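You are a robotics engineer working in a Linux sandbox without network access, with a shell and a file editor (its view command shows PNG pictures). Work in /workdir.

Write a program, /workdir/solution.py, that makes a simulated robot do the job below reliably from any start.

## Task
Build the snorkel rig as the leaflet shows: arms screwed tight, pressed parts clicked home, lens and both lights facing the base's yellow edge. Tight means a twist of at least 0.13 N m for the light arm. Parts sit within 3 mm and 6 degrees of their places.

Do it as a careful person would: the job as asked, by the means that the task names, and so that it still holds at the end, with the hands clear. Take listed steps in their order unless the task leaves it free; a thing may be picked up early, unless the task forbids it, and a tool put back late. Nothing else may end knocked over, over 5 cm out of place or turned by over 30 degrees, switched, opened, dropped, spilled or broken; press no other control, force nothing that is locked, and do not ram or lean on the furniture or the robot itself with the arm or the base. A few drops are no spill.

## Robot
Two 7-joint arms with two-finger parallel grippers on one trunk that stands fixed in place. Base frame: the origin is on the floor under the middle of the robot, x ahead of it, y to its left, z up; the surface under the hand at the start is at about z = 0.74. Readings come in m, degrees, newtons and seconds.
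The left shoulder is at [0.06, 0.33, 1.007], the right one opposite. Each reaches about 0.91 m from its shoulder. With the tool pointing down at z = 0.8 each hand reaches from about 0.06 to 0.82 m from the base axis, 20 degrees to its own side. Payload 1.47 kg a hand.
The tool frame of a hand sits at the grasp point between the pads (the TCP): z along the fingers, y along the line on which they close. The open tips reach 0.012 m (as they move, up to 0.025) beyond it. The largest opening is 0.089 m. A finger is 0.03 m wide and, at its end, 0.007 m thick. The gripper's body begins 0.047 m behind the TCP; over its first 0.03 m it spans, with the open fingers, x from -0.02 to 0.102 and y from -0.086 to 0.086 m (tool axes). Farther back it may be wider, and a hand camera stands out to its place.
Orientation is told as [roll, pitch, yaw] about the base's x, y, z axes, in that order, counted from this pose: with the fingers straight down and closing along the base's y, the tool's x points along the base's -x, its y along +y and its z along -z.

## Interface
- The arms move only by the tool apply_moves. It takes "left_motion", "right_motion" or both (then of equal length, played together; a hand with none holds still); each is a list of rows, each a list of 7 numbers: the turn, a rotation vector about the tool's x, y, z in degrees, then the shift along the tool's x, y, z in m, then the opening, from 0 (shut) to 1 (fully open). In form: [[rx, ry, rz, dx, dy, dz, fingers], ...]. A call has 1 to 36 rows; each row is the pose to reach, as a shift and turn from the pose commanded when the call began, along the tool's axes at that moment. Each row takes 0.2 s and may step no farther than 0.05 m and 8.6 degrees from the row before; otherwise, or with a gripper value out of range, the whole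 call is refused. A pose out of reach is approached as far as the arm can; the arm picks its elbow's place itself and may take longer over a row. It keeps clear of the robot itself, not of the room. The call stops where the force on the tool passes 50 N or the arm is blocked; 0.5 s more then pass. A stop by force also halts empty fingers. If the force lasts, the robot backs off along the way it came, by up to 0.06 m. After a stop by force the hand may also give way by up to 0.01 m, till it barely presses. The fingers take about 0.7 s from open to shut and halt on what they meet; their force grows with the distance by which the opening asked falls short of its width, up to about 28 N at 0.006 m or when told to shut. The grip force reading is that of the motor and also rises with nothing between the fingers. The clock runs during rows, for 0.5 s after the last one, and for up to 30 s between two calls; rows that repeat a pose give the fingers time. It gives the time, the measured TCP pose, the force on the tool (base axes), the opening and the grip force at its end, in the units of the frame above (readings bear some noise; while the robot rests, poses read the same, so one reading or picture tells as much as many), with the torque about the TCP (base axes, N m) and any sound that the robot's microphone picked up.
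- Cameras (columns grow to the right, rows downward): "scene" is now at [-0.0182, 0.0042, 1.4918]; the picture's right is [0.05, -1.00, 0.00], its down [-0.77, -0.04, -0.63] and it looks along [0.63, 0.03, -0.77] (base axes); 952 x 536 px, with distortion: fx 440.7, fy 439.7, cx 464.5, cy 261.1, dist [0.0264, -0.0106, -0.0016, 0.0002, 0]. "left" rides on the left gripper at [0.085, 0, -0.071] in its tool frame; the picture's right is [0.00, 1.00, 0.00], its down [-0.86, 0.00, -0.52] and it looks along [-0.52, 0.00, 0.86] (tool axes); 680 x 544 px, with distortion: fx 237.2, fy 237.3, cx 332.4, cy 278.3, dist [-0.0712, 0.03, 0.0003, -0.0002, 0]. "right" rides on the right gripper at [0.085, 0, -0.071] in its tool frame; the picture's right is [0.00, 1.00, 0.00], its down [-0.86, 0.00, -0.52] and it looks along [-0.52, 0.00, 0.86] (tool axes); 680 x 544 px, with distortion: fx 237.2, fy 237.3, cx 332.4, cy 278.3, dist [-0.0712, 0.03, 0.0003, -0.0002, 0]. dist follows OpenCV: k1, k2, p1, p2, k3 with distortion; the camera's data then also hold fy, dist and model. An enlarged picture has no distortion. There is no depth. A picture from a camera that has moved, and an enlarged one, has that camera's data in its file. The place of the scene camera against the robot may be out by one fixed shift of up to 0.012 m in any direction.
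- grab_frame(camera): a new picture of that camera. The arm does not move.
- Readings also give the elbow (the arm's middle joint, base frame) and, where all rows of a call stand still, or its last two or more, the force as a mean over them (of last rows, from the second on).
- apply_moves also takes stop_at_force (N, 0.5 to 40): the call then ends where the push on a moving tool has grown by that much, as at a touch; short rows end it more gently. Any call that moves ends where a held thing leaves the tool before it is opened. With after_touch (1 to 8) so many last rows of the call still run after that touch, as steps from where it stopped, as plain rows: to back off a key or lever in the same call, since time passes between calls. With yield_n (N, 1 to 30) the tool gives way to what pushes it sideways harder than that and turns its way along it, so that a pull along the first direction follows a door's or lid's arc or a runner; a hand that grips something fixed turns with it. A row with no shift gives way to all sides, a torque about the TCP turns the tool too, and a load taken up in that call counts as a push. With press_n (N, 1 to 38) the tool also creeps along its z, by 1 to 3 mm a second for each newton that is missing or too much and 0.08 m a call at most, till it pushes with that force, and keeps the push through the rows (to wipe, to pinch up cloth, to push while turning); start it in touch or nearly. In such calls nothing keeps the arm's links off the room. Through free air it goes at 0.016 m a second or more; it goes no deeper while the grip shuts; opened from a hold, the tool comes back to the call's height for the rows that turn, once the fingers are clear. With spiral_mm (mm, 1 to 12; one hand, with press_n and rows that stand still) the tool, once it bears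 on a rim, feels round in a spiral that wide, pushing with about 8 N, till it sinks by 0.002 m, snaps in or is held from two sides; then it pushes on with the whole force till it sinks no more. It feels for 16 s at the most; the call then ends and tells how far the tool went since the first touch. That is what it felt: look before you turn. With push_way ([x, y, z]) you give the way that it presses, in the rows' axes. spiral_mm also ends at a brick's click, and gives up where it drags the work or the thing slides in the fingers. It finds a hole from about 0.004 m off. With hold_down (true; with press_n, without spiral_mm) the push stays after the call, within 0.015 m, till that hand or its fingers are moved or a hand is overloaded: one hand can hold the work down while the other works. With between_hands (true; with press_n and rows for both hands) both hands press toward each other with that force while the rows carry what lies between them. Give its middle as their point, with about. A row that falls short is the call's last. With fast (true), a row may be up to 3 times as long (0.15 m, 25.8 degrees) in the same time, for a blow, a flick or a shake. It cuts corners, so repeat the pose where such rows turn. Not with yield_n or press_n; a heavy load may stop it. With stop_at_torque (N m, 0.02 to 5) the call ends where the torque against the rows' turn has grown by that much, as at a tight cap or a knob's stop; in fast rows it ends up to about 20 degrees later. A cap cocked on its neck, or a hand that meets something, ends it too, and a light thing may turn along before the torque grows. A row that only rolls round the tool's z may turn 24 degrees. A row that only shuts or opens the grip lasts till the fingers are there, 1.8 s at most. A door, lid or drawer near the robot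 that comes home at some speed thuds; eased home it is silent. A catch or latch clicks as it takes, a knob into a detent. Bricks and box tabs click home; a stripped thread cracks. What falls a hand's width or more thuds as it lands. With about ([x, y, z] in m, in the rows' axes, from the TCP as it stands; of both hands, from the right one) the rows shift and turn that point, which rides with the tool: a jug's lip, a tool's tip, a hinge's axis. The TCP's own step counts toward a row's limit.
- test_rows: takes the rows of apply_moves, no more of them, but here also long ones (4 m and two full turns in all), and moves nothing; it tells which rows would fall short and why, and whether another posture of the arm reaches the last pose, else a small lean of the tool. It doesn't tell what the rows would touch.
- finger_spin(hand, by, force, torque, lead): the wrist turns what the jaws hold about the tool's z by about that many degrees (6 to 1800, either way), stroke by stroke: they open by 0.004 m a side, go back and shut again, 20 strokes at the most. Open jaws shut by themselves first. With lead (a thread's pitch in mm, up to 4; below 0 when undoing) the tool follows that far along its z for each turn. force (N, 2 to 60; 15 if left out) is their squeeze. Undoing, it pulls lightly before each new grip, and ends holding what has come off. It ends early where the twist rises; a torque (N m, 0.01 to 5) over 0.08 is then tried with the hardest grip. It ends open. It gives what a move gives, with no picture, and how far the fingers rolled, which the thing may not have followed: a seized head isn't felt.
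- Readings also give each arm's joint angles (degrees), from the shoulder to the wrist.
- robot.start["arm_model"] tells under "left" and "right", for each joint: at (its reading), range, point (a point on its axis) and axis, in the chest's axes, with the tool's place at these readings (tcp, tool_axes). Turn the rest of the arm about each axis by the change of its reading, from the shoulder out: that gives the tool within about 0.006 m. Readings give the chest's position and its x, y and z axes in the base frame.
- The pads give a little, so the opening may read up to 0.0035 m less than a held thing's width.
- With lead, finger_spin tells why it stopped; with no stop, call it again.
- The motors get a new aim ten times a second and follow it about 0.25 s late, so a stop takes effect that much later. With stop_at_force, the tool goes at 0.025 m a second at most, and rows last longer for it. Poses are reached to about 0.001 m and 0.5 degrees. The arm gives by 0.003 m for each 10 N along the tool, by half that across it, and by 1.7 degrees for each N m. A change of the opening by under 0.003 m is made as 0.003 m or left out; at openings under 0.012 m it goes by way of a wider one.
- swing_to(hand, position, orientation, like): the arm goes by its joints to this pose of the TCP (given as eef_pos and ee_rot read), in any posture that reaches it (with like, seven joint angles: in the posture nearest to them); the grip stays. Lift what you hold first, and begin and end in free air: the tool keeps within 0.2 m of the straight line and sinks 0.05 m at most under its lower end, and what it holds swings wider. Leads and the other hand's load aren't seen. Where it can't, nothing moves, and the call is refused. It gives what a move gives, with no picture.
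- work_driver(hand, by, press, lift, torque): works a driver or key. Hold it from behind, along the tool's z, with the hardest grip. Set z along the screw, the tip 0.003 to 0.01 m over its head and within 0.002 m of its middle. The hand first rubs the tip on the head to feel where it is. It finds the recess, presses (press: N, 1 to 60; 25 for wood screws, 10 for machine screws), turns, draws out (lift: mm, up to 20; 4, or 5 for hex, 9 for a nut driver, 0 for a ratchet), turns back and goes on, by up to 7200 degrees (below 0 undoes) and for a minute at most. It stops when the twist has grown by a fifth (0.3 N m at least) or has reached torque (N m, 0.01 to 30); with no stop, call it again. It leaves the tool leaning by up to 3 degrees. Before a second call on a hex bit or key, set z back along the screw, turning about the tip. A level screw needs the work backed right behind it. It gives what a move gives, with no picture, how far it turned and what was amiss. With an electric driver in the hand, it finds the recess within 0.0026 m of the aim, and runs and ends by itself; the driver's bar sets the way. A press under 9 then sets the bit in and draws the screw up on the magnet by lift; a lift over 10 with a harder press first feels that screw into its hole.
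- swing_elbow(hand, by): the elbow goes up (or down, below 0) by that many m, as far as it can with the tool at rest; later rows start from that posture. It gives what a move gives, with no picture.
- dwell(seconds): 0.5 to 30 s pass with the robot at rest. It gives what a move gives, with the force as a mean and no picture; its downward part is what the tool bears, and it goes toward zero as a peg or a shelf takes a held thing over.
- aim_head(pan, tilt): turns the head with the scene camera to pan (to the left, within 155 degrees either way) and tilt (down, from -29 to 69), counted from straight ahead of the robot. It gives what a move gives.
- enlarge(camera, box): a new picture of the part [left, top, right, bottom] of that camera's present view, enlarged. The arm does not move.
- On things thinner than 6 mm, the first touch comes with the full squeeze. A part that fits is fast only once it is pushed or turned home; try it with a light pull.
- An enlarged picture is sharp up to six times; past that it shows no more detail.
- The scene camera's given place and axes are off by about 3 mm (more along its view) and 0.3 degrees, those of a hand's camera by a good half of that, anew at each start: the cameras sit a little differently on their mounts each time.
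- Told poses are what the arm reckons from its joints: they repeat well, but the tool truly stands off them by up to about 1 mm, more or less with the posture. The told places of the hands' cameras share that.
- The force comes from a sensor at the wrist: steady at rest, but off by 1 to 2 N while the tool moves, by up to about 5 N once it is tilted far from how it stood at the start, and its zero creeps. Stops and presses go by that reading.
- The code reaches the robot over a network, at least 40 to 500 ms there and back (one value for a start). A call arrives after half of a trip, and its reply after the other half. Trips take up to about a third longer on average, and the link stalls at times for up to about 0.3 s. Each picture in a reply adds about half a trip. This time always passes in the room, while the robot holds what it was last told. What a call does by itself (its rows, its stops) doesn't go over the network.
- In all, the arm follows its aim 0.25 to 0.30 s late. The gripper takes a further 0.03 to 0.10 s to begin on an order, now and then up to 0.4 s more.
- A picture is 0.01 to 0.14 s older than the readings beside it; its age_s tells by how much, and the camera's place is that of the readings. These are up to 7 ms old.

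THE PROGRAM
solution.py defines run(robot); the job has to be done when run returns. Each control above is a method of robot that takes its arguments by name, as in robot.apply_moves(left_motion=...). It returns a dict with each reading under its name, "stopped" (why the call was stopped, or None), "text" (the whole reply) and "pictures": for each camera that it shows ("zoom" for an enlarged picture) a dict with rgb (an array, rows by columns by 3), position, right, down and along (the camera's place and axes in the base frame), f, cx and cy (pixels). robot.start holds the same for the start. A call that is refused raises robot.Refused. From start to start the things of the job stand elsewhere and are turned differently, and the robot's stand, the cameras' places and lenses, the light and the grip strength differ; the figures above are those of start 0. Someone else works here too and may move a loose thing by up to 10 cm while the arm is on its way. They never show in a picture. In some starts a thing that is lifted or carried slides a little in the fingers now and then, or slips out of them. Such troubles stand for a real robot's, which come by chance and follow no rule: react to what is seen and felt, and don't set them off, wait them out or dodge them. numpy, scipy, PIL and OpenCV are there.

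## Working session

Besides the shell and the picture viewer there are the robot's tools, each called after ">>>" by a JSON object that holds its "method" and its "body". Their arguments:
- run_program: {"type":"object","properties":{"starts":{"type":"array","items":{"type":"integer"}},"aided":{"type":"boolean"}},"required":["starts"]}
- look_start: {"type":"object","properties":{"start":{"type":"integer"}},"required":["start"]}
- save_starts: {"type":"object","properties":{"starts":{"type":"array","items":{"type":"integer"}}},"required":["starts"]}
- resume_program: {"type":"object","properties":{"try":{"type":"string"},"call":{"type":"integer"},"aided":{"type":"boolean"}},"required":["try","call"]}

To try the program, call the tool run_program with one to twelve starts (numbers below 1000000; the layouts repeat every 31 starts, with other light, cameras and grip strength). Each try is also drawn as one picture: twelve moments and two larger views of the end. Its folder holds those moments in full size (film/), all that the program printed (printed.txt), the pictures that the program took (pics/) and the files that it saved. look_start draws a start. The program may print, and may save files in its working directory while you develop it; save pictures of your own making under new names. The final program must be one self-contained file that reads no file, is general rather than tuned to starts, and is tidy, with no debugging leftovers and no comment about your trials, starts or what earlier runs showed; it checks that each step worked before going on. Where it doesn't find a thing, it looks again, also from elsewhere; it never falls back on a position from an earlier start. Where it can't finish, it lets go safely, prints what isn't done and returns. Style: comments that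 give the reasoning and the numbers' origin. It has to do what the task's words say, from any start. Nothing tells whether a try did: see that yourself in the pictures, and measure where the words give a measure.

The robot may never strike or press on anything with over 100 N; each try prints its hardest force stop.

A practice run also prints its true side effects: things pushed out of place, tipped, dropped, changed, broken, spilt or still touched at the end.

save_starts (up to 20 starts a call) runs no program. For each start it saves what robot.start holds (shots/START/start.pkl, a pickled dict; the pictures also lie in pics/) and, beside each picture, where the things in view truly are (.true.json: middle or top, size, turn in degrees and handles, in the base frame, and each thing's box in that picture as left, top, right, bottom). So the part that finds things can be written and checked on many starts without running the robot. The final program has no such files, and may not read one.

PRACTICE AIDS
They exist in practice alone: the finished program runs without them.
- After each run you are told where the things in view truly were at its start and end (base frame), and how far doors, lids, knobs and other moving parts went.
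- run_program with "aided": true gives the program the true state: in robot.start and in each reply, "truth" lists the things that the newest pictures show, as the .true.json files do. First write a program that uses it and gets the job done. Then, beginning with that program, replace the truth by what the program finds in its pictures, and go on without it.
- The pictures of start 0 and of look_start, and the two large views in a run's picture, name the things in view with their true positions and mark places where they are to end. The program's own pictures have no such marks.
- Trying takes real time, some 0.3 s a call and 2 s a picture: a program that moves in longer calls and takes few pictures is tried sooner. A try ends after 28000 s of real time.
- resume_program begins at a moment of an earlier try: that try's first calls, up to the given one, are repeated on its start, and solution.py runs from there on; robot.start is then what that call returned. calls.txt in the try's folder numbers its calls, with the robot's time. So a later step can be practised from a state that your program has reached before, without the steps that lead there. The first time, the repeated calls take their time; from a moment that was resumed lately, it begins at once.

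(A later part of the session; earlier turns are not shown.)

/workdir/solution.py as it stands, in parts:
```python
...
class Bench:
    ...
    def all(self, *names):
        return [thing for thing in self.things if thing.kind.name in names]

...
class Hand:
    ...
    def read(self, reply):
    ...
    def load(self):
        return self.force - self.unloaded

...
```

>>> {"method": "run_program", "body": {"starts": [222,223,224,225,226,227,228,229,230,231,232,233]}}

```text
start 222: the program ran to its end; ended at 1000 s after 515 calls; force stops 0; side effects: none; picture: runs/048_start222/film.png
truly, at the start (base frame, m): rig base middle [0.452, -0.114, 0.797], turned -179.0 degrees; white dive camera middle [0.553, -0.214, 0.766], turned -115.0 degrees; anti-fog cartridge middle [0.463, -0.447, 0.766], turned -77.0 degrees; dive filter middle [0.706, -0.362, 0.78], turned -85.0 degrees; bridge bar middle [0.439, 0.061, 0.748], turned -179.0 degrees; blue grip middle [0.459, 0.349, 0.782], turned -141.0 degrees; orange float middle [0.673, 0.062, 0.761], turned 57.0 degrees; orange float middle [0.814, 0.125, 0.761], turned 34.0 degrees; blue grip middle [0.622, -0.089, 0.782], turned 82.0 degrees; orange float middle [0.699, -0.266, 0.761], turned 123.0 degrees; orange float middle [0.553, -0.385, 0.761], turned -102.0 degrees; dive housing middle [0.357, -0.269, 0.761], turned 37.0 degrees; housing lid middle [0.718, -0.501, 0.753], turned 167.0 degrees; bubble level middle [0.623, -0.279, 0.748], turned 176.0 degrees; light arm middle [0.691, 0.261, 0.809], turned -89.0 degrees; dive light middle [0.412, 0.148, 0.755], turned -171.0 degrees
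truly, at the end (base frame, m): rig base middle [0.45, -0.114, 0.797], turned -179.0 degrees; white dive camera middle [0.459, -0.114, 0.781], turned -178.0 degrees; anti-fog cartridge middle [0.417, -0.116, 0.781], turned 1.0 degrees; dive filter middle [0.458, -0.088, 0.788], turned 2.0 degrees; bridge bar middle [0.451, -0.115, 0.844], turned -178.0 degrees; blue grip middle [0.35, -0.117, 0.793], turned 159.0 degrees; orange float middle [0.551, -0.112, 0.881], turned 44.0 degrees; orange float middle [0.351, -0.117, 0.923], turned -9.0 degrees; blue grip middle [0.55, -0.112, 0.793], turned 84.0 degrees; orange float middle [0.551, -0.112, 0.923], turned 125.0 degrees; orange float middle [0.351, -0.117, 0.881], turned -71.0 degrees; dive housing middle [0.45, -0.108, 0.772], turned -179.0 degrees; housing lid middle [0.45, -0.115, 0.8], turned -179.0 degrees; bubble level middle [0.451, -0.115, 0.853], turned -152.0 degrees; light arm middle [0.35, -0.117, 0.901], turned -162.0 degrees; dive light middle [0.55, -0.112, 0.97], turned -180.0 degrees
The snorkel rig is built.

start 223: the program ran to its end; ended at 1281 s after 589 calls; force stops 0; side effects: none; picture: runs/048_start223/film.png
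truly, at the start (base frame, m): rig base middle [0.428, 0.099, 0.797], turned 169.0 degrees; white dive camera middle [0.656, -0.214, 0.766], turned 155.0 degrees; anti-fog cartridge middle [0.551, -0.436, 0.766], turned -57.0 degrees; dive filter middle [0.595, -0.343, 0.78], turned -91.0 degrees; bridge bar middle [0.648, 0.055, 0.762], turned -97.0 degrees; blue grip middle [0.811, 0.399, 0.782], turned -115.0 degrees; orange float middle [0.73, 0.419, 0.761], turned 123.0 degrees; orange float middle [0.736, 0.236, 0.761], turned -108.0 degrees; blue grip middle [0.853, 0.32, 0.782], turned -65.0 degrees; orange float middle [0.67, -0.335, 0.761], turned 144.0 degrees; orange float middle [0.393, -0.105, 0.761], turned -129.0 degrees; dive housing middle [0.467, -0.526, 0.761], turned -138.0 degrees; housing lid middle [0.543, -0.119, 0.753], turned -169.0 degrees; bubble level middle [0.404, -0.386, 0.748], turned -164.0 degrees; light arm middle [0.625, 0.396, 0.809], turned -78.0 degrees; dive light middle [0.517, 0.195, 0.755], turned -91.0 degrees
truly, at the end (base frame, m): rig base middle [0.428, 0.1, 0.797], turned 169.0 degrees; white dive camera middle [0.436, 0.097, 0.781], turned 169.0 degrees; anti-fog cartridge middle [0.395, 0.106, 0.781], turned -11.0 degrees; dive filter middle [0.441, 0.124, 0.788], turned -11.0 degrees; bridge bar middle [0.428, 0.099, 0.844], turned -11.0 degrees; blue grip middle [0.33, 0.118, 0.793], turned -156.0 degrees; orange float middle [0.527, 0.08, 0.923], turned 82.0 degrees; orange float middle [0.33, 0.118, 0.881], turned -135.0 degrees; blue grip middle [0.526, 0.08, 0.793], turned -88.0 degrees; orange float middle [0.33, 0.119, 0.923], turned -151.0 degrees; orange float middle [0.526, 0.08, 0.881], turned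 -94.0 degrees; dive housing middle [0.429, 0.106, 0.772], turned 169.0 degrees; housing lid middle [0.428, 0.099, 0.8], turned 169.0 degrees; bubble level middle [0.428, 0.099, 0.853], turned -99.0 degrees; light arm middle [0.33, 0.118, 0.901], turned -134.0 degrees; dive light middle [0.33, 0.118, 0.97], turned 169.0 degrees
The snorkel rig is built.

start 224: the program ran to its end; ended at 1586 s after 681 calls; force stops 0; side effects: none; picture: runs/048_start224/film.png
truly, at the start (base frame, m): rig base middle [0.616, 0.159, 0.797], turned -102.0 degrees; white dive camera middle [0.548, -0.5, 0.766], turned 149.0 degrees; anti-fog cartridge middle [0.65, -0.317, 0.766], turned -75.0 degrees; dive filter middle [0.576, -0.305, 0.78], turned -98.0 degrees; bridge bar middle [0.726, 0.045, 0.762], turned -88.0 degrees; blue grip middle [0.481, 0.143, 0.782], turned -124.0 degrees; orange float middle [0.785, 0.501, 0.761], turned -103.0 degrees; orange float middle [0.937, 0.334, 0.761], turned 31.0 degrees; blue grip middle [0.461, 0.199, 0.782], turned 11.0 degrees; orange float middle [0.813, -0.334, 0.761], turned -105.0 degrees; orange float middle [0.455, -0.254, 0.761], turned -140.0 degrees; dive housing middle [0.443, -0.103, 0.761], turned 145.0 degrees; housing lid middle [0.456, 0.018, 0.753], turned -125.0 degrees; bubble level middle [0.736, -0.433, 0.748], turned -62.0 degrees; light arm middle [0.746, 0.421, 0.809], turned -90.0 degrees; dive light middle [0.59, 0.497, 0.757], turned 14.0 degrees
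truly, at the end (base frame, m): rig base middle [0.615, 0.159, 0.797], turned -101.0 degrees; anti-fog cartridge middle [0.61, 0.127, 0.781], turned 79.0 degrees; dive filter middle [0.592, 0.172, 0.788], turned -101.0 degrees; bridge bar middle [0.616, 0.159, 0.844], turned 79.0 degrees; blue grip middle [0.597, 0.061, 0.793], turned -120.0 degrees; orange float middle [0.635, 0.257, 0.881], turned -128.0 degrees; orange float middle [0.636, 0.256, 0.923], turned 34.0 degrees; blue grip middle [0.636, 0.257, 0.793], turned 30.0 degrees; orange float middle [0.596, 0.062, 0.923], turned -71.0 degrees; orange float middle [0.597, 0.061, 0.881], turned -105.0 degrees; dive housing middle [0.61, 0.16, 0.772], turned -101.0 degrees; housing lid middle [0.616, 0.159, 0.8], turned -101.0 degrees; bubble level middle [0.616, 0.159, 0.853], turned -29.0 degrees; light arm middle [0.596, 0.061, 0.901], turned 67.0 degrees; dive light middle [0.636, 0.257, 0.97], turned -103.0 degrees; light arm middle [0.636, 0.257, 0.901], turned -131.0 degrees
The snorkel rig is built.

start 225: the program ran to its end; ended at 1059 s after 522 calls; force stops 0; side effects: none; picture: runs/048_start225/film.png
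truly, at the start (base frame, m): rig base middle [0.433, 0.017, 0.797], turned -169.0 degrees; white dive camera middle [0.773, -0.242, 0.766], turned -33.0 degrees; anti-fog cartridge middle [0.567, -0.396, 0.766], turned -68.0 degrees; dive filter middle [0.566, -0.322, 0.78], turned -115.0 degrees; bridge bar middle [0.649, 0.028, 0.748], turned -97.0 degrees; blue grip middle [0.44, 0.187, 0.782], turned -44.0 degrees; orange float middle [0.52, 0.228, 0.761], turned -77.0 degrees; orange float middle [0.739, 0.317, 0.761], turned 88.0 degrees; blue grip middle [0.756, 0.463, 0.782], turned -175.0 degrees; orange float middle [0.725, -0.377, 0.761], turned 155.0 degrees; orange float middle [0.653, -0.157, 0.761], turned -169.0 degrees; dive housing middle [0.431, -0.382, 0.761], turned 126.0 degrees; housing lid middle [0.521, -0.099, 0.753], turned -160.0 degrees; bubble level middle [0.7, -0.47, 0.748], turned -103.0 degrees; light arm middle [0.577, 0.39, 0.809], turned -114.0 degrees; dive light middle [0.499, 0.397, 0.767], turned -119.0 degrees
truly, at the end (base frame, m): rig base middle [0.432, 0.019, 0.797], turned -171.0 degrees; white dive camera middle [0.44, 0.02, 0.781], turned -171.0 degrees; anti-fog cartridge middle [0.399, 0.014, 0.781], turned 10.0 degrees; dive filter middle [0.436, 0.046, 0.788], turned -171.0 degrees; bridge bar middle [0.432, 0.018, 0.844], turned -171.0 degrees; blue grip middle [0.531, 0.034, 0.793], turned -64.0 degrees; orange float middle [0.531, 0.034, 0.881], turned -97.0 degrees; orange float middle [0.531, 0.034, 0.923], turned 52.0 degrees; blue grip middle [0.333, 0.003, 0.793], turned 119.0 degrees; orange float middle [0.333, 0.002, 0.923], turned -151.0 degrees; orange float middle [0.334, 0.003, 0.881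], turned -130.0 degrees; dive housing middle [0.431, 0.025, 0.772], turned -171.0 degrees; housing lid middle [0.432, 0.018, 0.8], turned -171.0 degrees; bubble level middle [0.432, 0.018, 0.853], turned -48.0 degrees; light arm middle [0.333, 0.002, 0.901], turned 179.0 degrees; dive light middle [0.333, 0.002, 0.97], turned -172.0 degrees
The snorkel rig is built.

start 226: the program ran to its end; ended at 1030 s after 496 calls; force stops 0; side effects: none; picture: runs/048_start226/film.png
truly, at the start (base frame, m): rig base middle [0.52, -0.24, 0.797], turned 172.0 degrees; white dive camera middle [0.699, -0.377, 0.766], turned -68.0 degrees; anti-fog cartridge middle [0.544, -0.481, 0.766], turned -64.0 degrees; dive filter middle [0.608, -0.421, 0.78], turned -79.0 degrees; bridge bar middle [0.681, -0.08, 0.752], turned -166.0 degrees; blue grip middle [0.389, 0.123, 0.782], turned 6.0 degrees; orange float middle [0.807, 0.265, 0.761], turned 0.0 degrees; orange float middle [0.706, 0.162, 0.761], turned -6.0 degrees; blue grip middle [0.646, 0.102, 0.782], turned -67.0 degrees; orange float middle [0.888, -0.468, 0.761], turned -171.0 degrees; orange float middle [0.655, -0.562, 0.761], turned -162.0 degrees; dive housing middle [0.479, -0.393, 0.761], turned -78.0 degrees; housing lid middle [0.494, -0.055, 0.753], turned -128.0 degrees; bubble level middle [0.476, -0.586, 0.748], turned 131.0 degrees; light arm middle [0.724, 0.343, 0.809], turned -94.0 degrees; dive light middle [0.62, 0.408, 0.76], turned 165.0 degrees
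truly, at the end (base frame, m): rig base middle [0.519, -0.241, 0.797], turned 171.0 degrees; white dive camera middle [0.527, -0.243, 0.781], turned 171.0 degrees; anti-fog cartridge middle [0.486, -0.237, 0.781], turned -9.0 degrees; dive filter middle [0.531, -0.217, 0.788], turned -9.0 degrees; bridge bar middle [0.518, -0.242, 0.844], turned 171.0 degrees; blue grip middle [0.42, -0.226, 0.793], turned -34.0 degrees; orange float middle [0.42, -0.226, 0.923], turned -54.0 degrees; orange float middle [0.42, -0.226, 0.881], turned -45.0 degrees; blue grip middle [0.617, -0.258, 0.793], turned -92.0 degrees; orange float middle [0.618, -0.258, 0.923], turned -150.0 degrees; orange float middle [0.617, -0.258, 0.881], turned -141.0 degrees; dive housing middle [0.52, -0.235, 0.772], turned 171.0 degrees; housing lid middle [0.519, -0.242, 0.8], turned 171.0 degrees; bubble level middle [0.518, -0.242, 0.853], turned -178.0 degrees; light arm middle [0.42, -0.226, 0.901], turned -158.0 degrees; dive light middle [0.42, -0.226, 0.97], turned 171.0 degrees
The snorkel rig is built.

start 227: the program ran to its end; ended at 1395 s after 581 calls; force stops 0; side effects: none; picture: runs/048_start227/film.png
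truly, at the start (base frame, m): rig base middle [0.466, -0.015, 0.797], turned 58.0 degrees; white dive camera middle [0.531, -0.551, 0.766], turned 124.0 degrees; anti-fog cartridge middle [0.381, -0.405, 0.766], turned -55.0 degrees; dive filter middle [0.674, -0.309, 0.78], turned -86.0 degrees; bridge bar middle [0.686, 0.0, 0.759], turned 77.0 degrees; blue grip middle [0.581, 0.438, 0.782], turned 174.0 degrees; orange float middle [0.677, 0.164, 0.761], turned 55.0 degrees; orange float middle [0.836, 0.202, 0.761], turned -55.0 degrees; blue grip middle [0.662, 0.241, 0.782], turned -71.0 degrees; orange float middle [0.682, -0.449, 0.761], turned 103.0 degrees; orange float middle [0.294, -0.223, 0.761], turned -54.0 degrees; dive housing middle [0.694, -0.186, 0.761], turned 125.0 degrees; housing lid middle [0.477, -0.216, 0.753], turned 58.0 degrees; bubble level middle [0.753, -0.364, 0.748], turned 112.0 degrees; light arm middle [0.546, 0.308, 0.809], turned -108.0 degrees; dive light middle [0.335, 0.241, 0.755], turned -140.0 degrees
truly, at the end (base frame, m): rig base middle [0.456, -0.014, 0.797], turned 57.0 degrees; white dive camera middle [0.45, -0.02, 0.781], turned 56.0 degrees; dive filter middle [0.473, -0.035, 0.788], turned 57.0 degrees; bridge bar middle [0.455, -0.014, 0.844], turned 57.0 degrees; blue grip middle [0.51, 0.071, 0.793], turned 126.0 degrees; orange float middle [0.509, 0.07, 0.881], turned 37.0 degrees; orange float middle [0.509, 0.07, 0.923], turned -73.0 degrees; blue grip middle [0.401, -0.097, 0.793], turned -105.0 degrees; orange float middle [0.401, -0.097, 0.923], turned 160.0 degrees; orange float middle [0.399, -0.097, 0.881], turned -42.0 degrees; dive housing middle [0.46, -0.017, 0.772], turned 57.0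 degrees; housing lid middle [0.455, -0.014, 0.8], turned 56.0 degrees; bubble level middle [0.455, -0.014, 0.853], turned 139.0 degrees; light arm middle [0.509, 0.07, 0.901], turned -158.0 degrees; dive light middle [0.4, -0.097, 0.97], turned 58.0 degrees; light arm middle [0.4, -0.097, 0.901], turned 175.0 degrees
The snorkel rig is built.

start 228: the program ran to its end; ended at 1233 s after 605 calls; force stops 0; side effects: none; picture: runs/048_start228/film.png
truly, at the start (base frame, m): rig base middle [0.568, -0.046, 0.797], turned -95.0 degrees; white dive camera middle [0.31, -0.354, 0.766], turned -139.0 degrees; anti-fog cartridge middle [0.556, -0.47, 0.766], turned -56.0 degrees; dive filter middle [0.633, -0.433, 0.78], turned -93.0 degrees; bridge bar middle [0.696, 0.012, 0.759], turned -72.0 degrees; blue grip middle [0.47, 0.005, 0.782], turned 127.0 degrees; orange float middle [0.352, 0.015, 0.761], turned -67.0 degrees; orange float middle [0.755, 0.206, 0.761], turned 16.0 degrees; blue grip middle [0.386, 0.186, 0.782], turned 124.0 degrees; orange float middle [0.576, -0.289, 0.761], turned 29.0 degrees; orange float middle [0.738, -0.382, 0.761], turned 6.0 degrees; dive housing middle [0.426, -0.291, 0.761], turned -148.0 degrees; housing lid middle [0.407, -0.058, 0.753], turned -3.0 degrees; bubble level middle [0.607, -0.522, 0.748], turned 29.0 degrees; light arm middle [0.65, 0.301, 0.809], turned -93.0 degrees; dive light middle [0.413, 0.102, 0.755], turned -40.0 degrees
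truly, at the end (base frame, m): rig base middle [0.566, -0.053, 0.797], turned -96.0 degrees; white dive camera middle [0.568, -0.046, 0.781], turned -96.0 degrees; anti-fog cartridge middle [0.563, -0.086, 0.781], turned 84.0 degrees; dive filter middle [0.541, -0.043, 0.788], turned 84.0 degrees; bridge bar middle [0.567, -0.053, 0.844], turned -96.0 degrees; blue grip middle [0.577, 0.047, 0.793], turned 135.0 degrees; orange float middle [0.577, 0.046, 0.881], turned -58.0 degrees; orange float middle [0.578, 0.046, 0.923], turned -5.0 degrees; blue grip middle [0.556, -0.153, 0.793], turned 88.0 degrees; orange float middle [0.556, -0.152, 0.881], turned 54.0 degrees; orange float middle [0.556, -0.152, 0.923], turned 31.0 degrees; dive housing middle [0.56, -0.053, 0.772], turned -96.0 degrees; housing lid middle [0.567, -0.053, 0.8], turned 84.0 degrees; bubble level middle [0.567, -0.053, 0.853], turned 68.0 degrees; light arm middle [0.556, -0.153, 0.901], turned 166.0 degrees; dive light middle [0.577, 0.046, 0.97], turned -96.0 degrees
The snorkel rig is built.

start 229: the program ran to its end; ended at 1153 s after 547 calls; force stops 0; side effects: none; picture: runs/048_start229/film.png
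truly, at the start (base frame, m): rig base middle [0.491, 0.065, 0.797], turned 9.0 degrees; white dive camera middle [0.728, -0.317, 0.766], turned -131.0 degrees; anti-fog cartridge middle [0.465, -0.357, 0.766], turned -35.0 degrees; dive filter middle [0.549, -0.269, 0.78], turned -106.0 degrees; bridge bar middle [0.694, 0.111, 0.762], turned -91.0 degrees; blue grip middle [0.633, 0.546, 0.782], turned 164.0 degrees; orange float middle [0.447, 0.211, 0.761], turned 12.0 degrees; orange float middle [0.712, 0.418, 0.761], turned -105.0 degrees; blue grip middle [0.558, 0.22, 0.782], turned -31.0 degrees; orange float middle [0.577, -0.399, 0.761], turned -93.0 degrees; orange float middle [0.675, -0.135, 0.761], turned -11.0 degrees; dive housing middle [0.445, -0.134, 0.761], turned 38.0 degrees; housing lid middle [0.586, -0.057, 0.753], turned 17.0 degrees; bubble level middle [0.616, -0.333, 0.748], turned 32.0 degrees; light arm middle [0.546, 0.372, 0.809], turned -103.0 degrees; dive light middle [0.615, 0.315, 0.755], turned -179.0 degrees
truly, at the end (base frame, m): rig base middle [0.49, 0.063, 0.797], turned 10.0 degrees; white dive camera middle [0.482, 0.063, 0.781], turned 10.0 degrees; anti-fog cartridge middle [0.522, 0.071, 0.781], turned 9.0 degrees; dive filter middle [0.486, 0.037, 0.788], turned -170.0 degrees; bridge bar middle [0.49, 0.064, 0.844], turned 10.0 degrees; blue grip middle [0.588, 0.081, 0.793], turned 128.0 degrees; orange float middle [0.391, 0.047, 0.881], turned -8.0 degrees; orange float middle [0.588, 0.081, 0.923], turned -139.0 degrees; blue grip middle [0.391, 0.047, 0.793], turned -51.0 degrees; orange float middle [0.391, 0.047, 0.923], turned -23.0 degrees; orange float middle [0.588, 0.082, 0.881], turned 13.0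 degrees; dive housing middle [0.491, 0.058, 0.772], turned 10.0 degrees; housing lid middle [0.49, 0.064, 0.8], turned 10.0 degrees; bubble level middle [0.49, 0.064, 0.853], turned 72.0 degrees; light arm middle [0.588, 0.081, 0.901], turned -140.0 degrees; dive light middle [0.391, 0.047, 0.97], turned 10.0 degrees
The snorkel rig is built.

start 230: the program ran to its end; ended at 1312 s after 571 calls; force stops 0; side effects: none; picture: runs/048_start230/film.png
truly, at the start (base frame, m): rig base middle [0.63, -0.092, 0.797], turned -80.0 degrees; white dive camera middle [0.714, -0.44, 0.766], turned -152.0 degrees; anti-fog cartridge middle [0.452, -0.356, 0.766], turned -77.0 degrees; dive filter middle [0.633, -0.35, 0.78], turned -84.0 degrees; bridge bar middle [0.784, -0.045, 0.748], turned 91.0 degrees; blue grip middle [0.512, 0.036, 0.782], turned -11.0 degrees; orange float middle [0.452, 0.393, 0.761], turned -57.0 degrees; orange float middle [0.835, 0.362, 0.761], turned -73.0 degrees; blue grip middle [0.566, 0.123, 0.782], turned -126.0 degrees; orange float middle [0.745, -0.25, 0.761], turned -148.0 degrees; orange float middle [0.461, -0.073, 0.761], turned 169.0 degrees; dive housing middle [0.537, -0.317, 0.761], turned -151.0 degrees; housing lid middle [0.777, -0.358, 0.753], turned -16.0 degrees; bubble level middle [0.505, -0.497, 0.748], turned -28.0 degrees; light arm middle [0.702, 0.296, 0.809], turned -88.0 degrees; dive light middle [0.465, 0.263, 0.755], turned 170.0 degrees
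truly, at the end (base frame, m): rig base middle [0.628, -0.094, 0.797], turned -81.0 degrees; white dive camera middle [0.628, -0.086, 0.781], turned -81.0 degrees; anti-fog cartridge middle [0.634, -0.126, 0.781], turned 99.0 degrees; dive filter middle [0.602, -0.09, 0.788], turned 99.0 degrees; bridge bar middle [0.629, -0.094, 0.844], turned -81.0 degrees; blue grip middle [0.614, 0.005, 0.793], turned -17.0 degrees; orange float middle [0.644, -0.192, 0.923], turned -123.0 degrees; orange float middle [0.613, 0.004, 0.923], turned -109.0 degrees; blue grip middle [0.644, -0.193, 0.793], turned -161.0 degrees; orange float middle [0.645, -0.193, 0.881], turned -168.0 degrees; orange float middle [0.613, 0.005, 0.881], turned 178.0 degrees; dive housing middle [0.622, -0.095, 0.772], turned -81.0 degrees; housing lid middle [0.629, -0.094, 0.8], turned 99.0 degrees; bubble level middle [0.629, -0.094, 0.853], turned 12.0 degrees; light arm middle [0.644, -0.193, 0.901], turned 175.0 degrees; dive light middle [0.644, -0.193, 0.97], turned -81.0 degrees
The snorkel rig is built.

start 231: the program ran to its end; ended at 1009 s after 506 calls; force stops 0; side effects: none; picture: runs/048_start231/film.png
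truly, at the start (base frame, m): rig base middle [0.584, -0.136, 0.797], turned -7.0 degrees; white dive camera middle [0.497, -0.412, 0.766], turned 107.0 degrees; anti-fog cartridge middle [0.397, -0.286, 0.766], turned -71.0 degrees; dive filter middle [0.485, -0.266, 0.78], turned -56.0 degrees; bridge bar middle [0.61, 0.135, 0.762], turned -86.0 degrees; blue grip middle [0.455, 0.262, 0.782], turned -98.0 degrees; orange float middle [0.689, 0.236, 0.761], turned -173.0 degrees; orange float middle [0.852, 0.325, 0.761], turned 76.0 degrees; blue grip middle [0.607, 0.323, 0.782], turned 86.0 degrees; orange float middle [0.57, -0.367, 0.761], turned -177.0 degrees; orange float middle [0.374, -0.188, 0.761], turned 16.0 degrees; dive housing middle [0.409, -0.002, 0.761], turned -173.0 degrees; housing lid middle [0.679, -0.301, 0.753], turned 42.0 degrees; bubble level middle [0.674, -0.382, 0.748], turned -150.0 degrees; light arm middle [0.667, 0.474, 0.809], turned -101.0 degrees; dive light middle [0.425, 0.373, 0.755], turned 103.0 degrees
truly, at the end (base frame, m): rig base middle [0.583, -0.135, 0.797], turned -7.0 degrees; white dive camera middle [0.576, -0.134, 0.781], turned -7.0 degrees; anti-fog cartridge middle [0.617, -0.139, 0.781], turned -7.0 degrees; dive filter middle [0.573, -0.159, 0.788], turned -7.0 degrees; bridge bar middle [0.583, -0.134, 0.844], turned -7.0 degrees; blue grip middle [0.484, -0.122, 0.793], turned -134.0 degrees; orange float middle [0.485, -0.123, 0.923], turned 149.0 degrees; orange float middle [0.683, -0.147, 0.923], turned 69.0 degrees; blue grip middle [0.683, -0.147, 0.793], turned 49.0 degrees; orange float middle [0.683, -0.146, 0.881], turned -154.0 degrees; orange float middle [0.484, -0.123, 0.881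], turned 39.0 degrees; dive housing middle [0.583, -0.141, 0.772], turned -7.0 degrees; housing lid middle [0.584, -0.134, 0.8], turned -7.0 degrees; bubble level middle [0.583, -0.134, 0.853], turned -126.0 degrees; light arm middle [0.683, -0.146, 0.901], turned 162.0 degrees; dive light middle [0.683, -0.146, 0.97], turned -7.0 degrees
The snorkel rig is built.

start 232: the program ran to its end; ended at 1309 s after 590 calls; force stops 0; side effects: none; picture: runs/048_start232/film.png
truly, at the start (base frame, m): rig base middle [0.574, -0.098, 0.797], turned -92.0 degrees; white dive camera middle [0.652, -0.307, 0.766], turned 83.0 degrees; anti-fog cartridge middle [0.414, -0.42, 0.766], turned -93.0 degrees; dive filter middle [0.635, -0.494, 0.78], turned -72.0 degrees; bridge bar middle [0.739, -0.052, 0.762], turned -86.0 degrees; blue grip middle [0.574, 0.087, 0.782], turned 77.0 degrees; orange float middle [0.475, 0.049, 0.761], turned -149.0 degrees; orange float middle [0.755, 0.128, 0.761], turned 48.0 degrees; blue grip middle [0.419, -0.047, 0.782], turned -92.0 degrees; orange float middle [0.879, -0.433, 0.761], turned -38.0 degrees; orange float middle [0.616, -0.41, 0.761], turned -8.0 degrees; dive housing middle [0.749, -0.524, 0.761], turned 10.0 degrees; housing lid middle [0.52, -0.31, 0.753], turned -119.0 degrees; bubble level middle [0.515, -0.612, 0.748], turned -38.0 degrees; light arm middle [0.723, 0.294, 0.809], turned -91.0 degrees; dive light middle [0.538, 0.246, 0.761], turned 174.0 degrees
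truly, at the end (base frame, m): rig base middle [0.571, -0.099, 0.797], turned -93.0 degrees; white dive camera middle [0.572, -0.091, 0.781], turned -93.0 degrees; anti-fog cartridge middle [0.57, -0.132, 0.781], turned 87.0 degrees; dive filter middle [0.547, -0.089, 0.788], turned 87.0 degrees; bridge bar middle [0.573, -0.098, 0.844], turned -93.0 degrees; blue grip middle [0.578, 0.001, 0.793], turned 74.0 degrees; orange float middle [0.578, 0.001, 0.881], turned -152.0 degrees; orange float middle [0.578, 0.002, 0.923], turned 30.0 degrees; blue grip middle [0.567, -0.198, 0.793], turned -126.0 degrees; orange float middle [0.567, -0.198, 0.923], turned -41.0 degrees; orange float middle [0.567, -0.199, 0.881], turned 19.0 degrees; dive housing middle [0.566, -0.098, 0.772], turned -93.0 degrees; housing lid middle [0.572, -0.099, 0.8], turned -93.0 degrees; bubble level middle [0.573, -0.098, 0.853], turned 19.0 degrees; light arm middle [0.567, -0.198, 0.901], turned 167.0 degrees; dive light middle [0.567, -0.198, 0.97], turned -93.0 degrees
The snorkel rig is built.

start 233: the program ran to its end; ended at 1353 s after 571 calls; force stops 0; side effects: none; picture: runs/048_start233/film.png
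truly, at the start (base frame, m): rig base middle [0.494, 0.044, 0.797], turned 128.0 degrees; white dive camera middle [0.732, -0.414, 0.766], turned -178.0 degrees; anti-fog cartridge middle [0.469, -0.343, 0.766], turned -93.0 degrees; dive filter middle [0.573, -0.347, 0.78], turned -86.0 degrees; bridge bar middle [0.768, 0.038, 0.762], turned -81.0 degrees; blue grip middle [0.645, -0.082, 0.782], turned 83.0 degrees; orange float middle [0.559, -0.151, 0.761], turned -171.0 degrees; orange float middle [0.765, 0.21, 0.761], turned 32.0 degrees; blue grip middle [0.48, -0.148, 0.782], turned 178.0 degrees; orange float middle [0.661, -0.249, 0.761], turned -17.0 degrees; orange float middle [0.745, -0.287, 0.761], turned 167.0 degrees; dive housing middle [0.7, -0.556, 0.761], turned -179.0 degrees; housing lid middle [0.511, -0.233, 0.753], turned -13.0 degrees; bubble level middle [0.709, -0.164, 0.748], turned -70.0 degrees; light arm middle [0.654, 0.372, 0.809], turned -70.0 degrees; dive light middle [0.605, 0.37, 0.767], turned -156.0 degrees
truly, at the end (base frame, m): rig base middle [0.503, 0.055, 0.797], turned 118.0 degrees; white dive camera middle [0.506, 0.048, 0.781], turned 118.0 degrees; dive filter middle [0.529, 0.06, 0.788], turned 118.0 degrees; bridge bar middle [0.502, 0.055, 0.844], turned -63.0 degrees; blue grip middle [0.549, -0.034, 0.793], turned 67.0 degrees; orange float middle [0.549, -0.034, 0.881], turned -159.0 degrees; orange float middle [0.455, 0.142, 0.881], turned 29.0 degrees; blue grip middle [0.456, 0.143, 0.793], turned -169.0 degrees; orange float middle [0.549, -0.034, 0.923], turned 11.0 degrees; orange float middle [0.456, 0.142, 0.923], turned -135.0 degrees; dive housing middle [0.508, 0.057, 0.772], turned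 118.0 degrees; housing lid middle [0.502, 0.054, 0.8], turned 118.0 degrees; bubble level middle [0.502, 0.055, 0.853], turned -41.0 degrees; light arm middle [0.456, 0.143, 0.901], turned -119.0 degrees; dive light middle [0.549, -0.034, 0.97], turned 118.0 degrees; light arm middle [0.549, -0.034, 0.901], turned -136.0 degrees
The snorkel rig is built.
```

```bash
cd /workdir && cmp solution.py /tmp/final_048.py && cat > /tmp/end48.py <<'EOF'
import glob,json,numpy as np
from PIL import Image,ImageDraw
im=Image.new('RGB',(1600,1200)); im2=Image.new('RGB',(1600,1200))
for i,n in enumerate(range(222,234)):
    R=f'runs/048_start{n}'
    calls=[l.split() for l in open(R+'/calls.txt')]; en=[c for c in calls if c[3]=='enlarge']
    zs=sorted(glob.glob(R+'/pics/*_zoom.png'),key=lambda f:int(f.split('/')[-1].split('_')[0]))
    head=[int(c[0]) for c,z in zip(en,zs) if json.load(open(z[:-3]+'json'))['position'][2]>1.4]
    T={int(c[0]):c[1] for c in calls}
    pan=[h for h in head if all(h+k in head for k in range(5))]
    print(n,'head looks',len(head),'re-searches at',[(h,T[h]) for h in pan],'spins',sum(c[3]=='finger_spin' for c in calls))
    f=Image.open(sorted(glob.glob(R+'/film/*.png'))[-1]).convert('RGB'); w,h=f.size
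    a=np.array(f).astype(int); m=(a[...,2]>a[...,0]+25)&(a[...,2]>a[...,1]+12); m[:, :w//4]=0; m[:,3*w//4:]=0; m[int(h*.75):]=0
    ys,xs=np.nonzero(m); cx,cy=(int(np.median(xs)),int(np.median(ys))) if len(xs) else (w//2,h//2)
    r=w//9; p=f.crop((cx-r,cy-r-r//3,cx+r,cy+r-r//3)).resize((400,400),Image.LANCZOS).point(lambda v:min(255,int(v*1.4)))
    ImageDraw.Draw(p).text((4,4),str(n),fill=(255,255,0)); im.paste(p,(i%4*400,i//4*400))
im.save('/tmp/end48.png')
EOF
python3 /tmp/end48.py
```

```text
222 head looks 23 re-searches at [] spins 4
223 head looks 38 re-searches at [(35, '77.1'), (63, '127.0'), (87, '191.0')] spins 3
224 head looks 25 re-searches at [] spins 4
225 head looks 23 re-searches at [] spins 3
226 head looks 23 re-searches at [] spins 4
227 head looks 29 re-searches at [(115, '250.4')] spins 3
228 head looks 38 re-searches at [(36, '76.7'), (68, '161.8'), (286, '537.6')] spins 4
229 head looks 23 re-searches at [] spins 3
230 head looks 23 re-searches at [] spins 4
231 head looks 23 re-searches at [] spins 4
232 head looks 23 re-searches at [] spins 4
233 head looks 37 re-searches at [(37, '90.9'), (281, '677.1'), (511, '1212.4')] spins 4
```

View /tmp/end48.png

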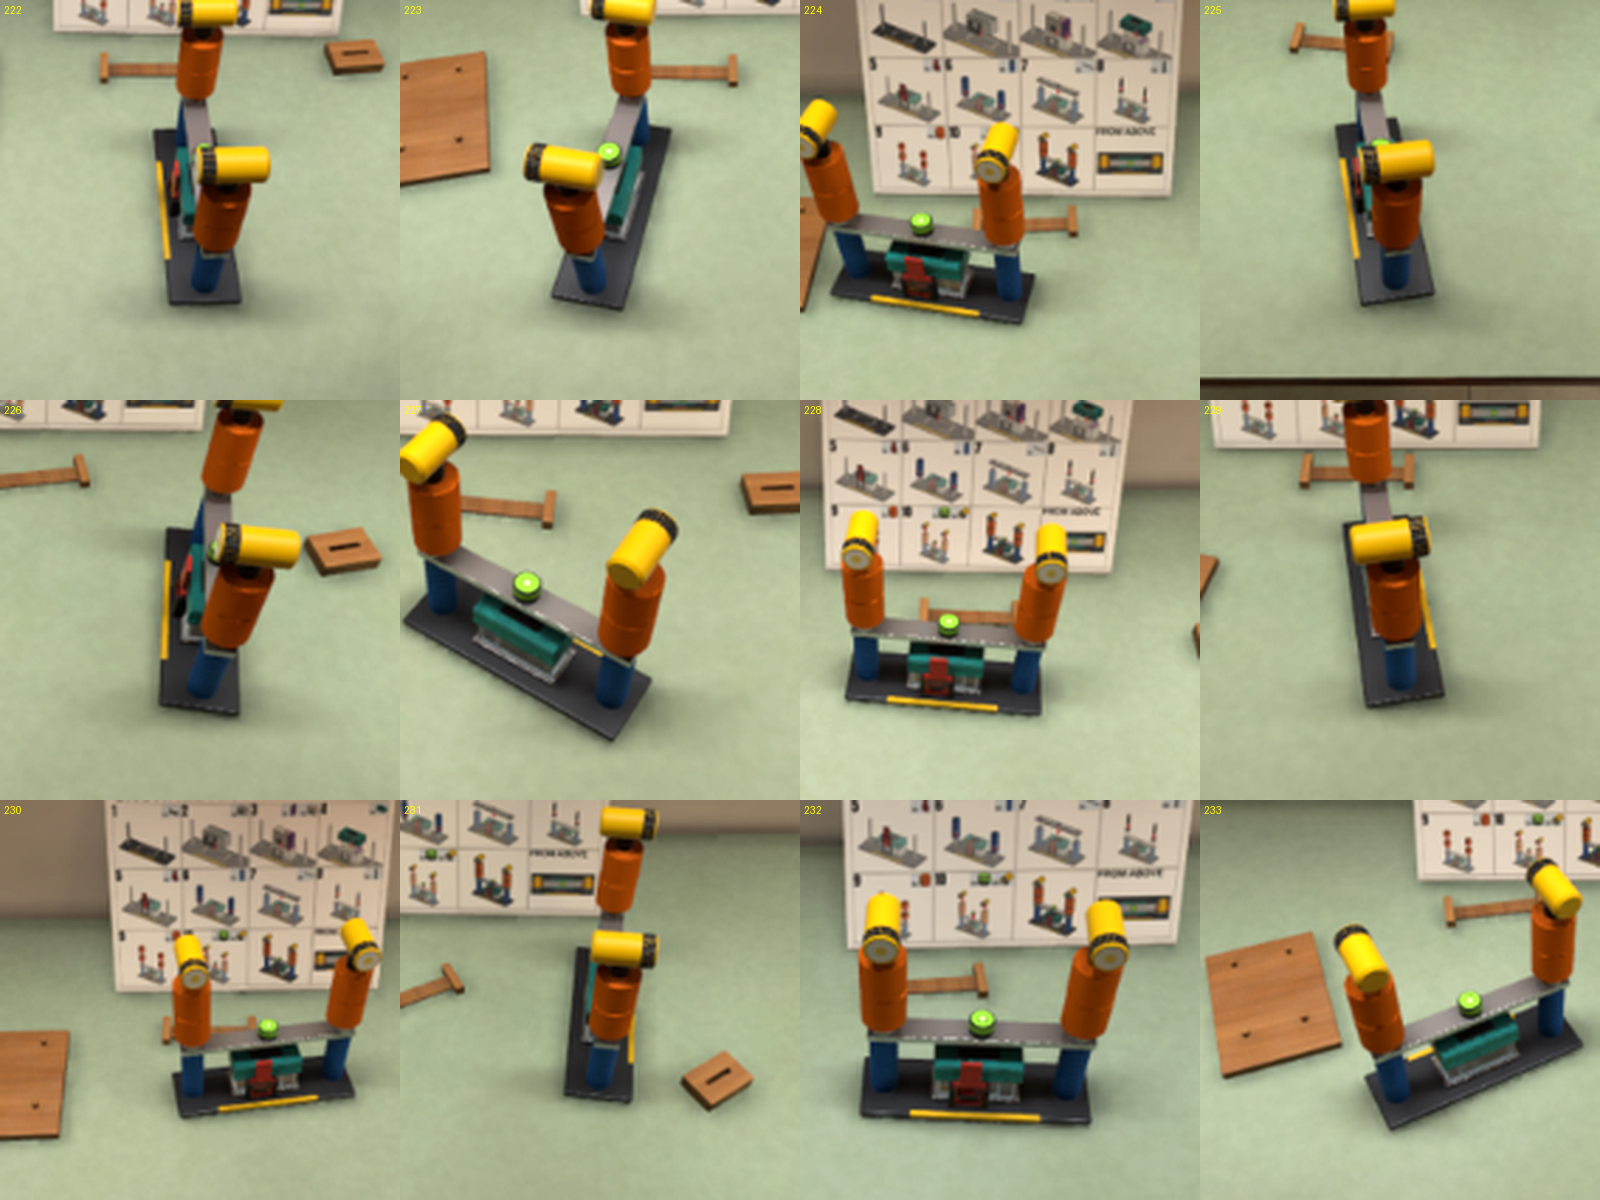

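```bash
cmp /workdir/solution.py /tmp/final_048.py && echo identical; python3 -c "import ast;ast.parse(open('/workdir/solution.py').read());print('parses')"
```

```text
identical
parses
```

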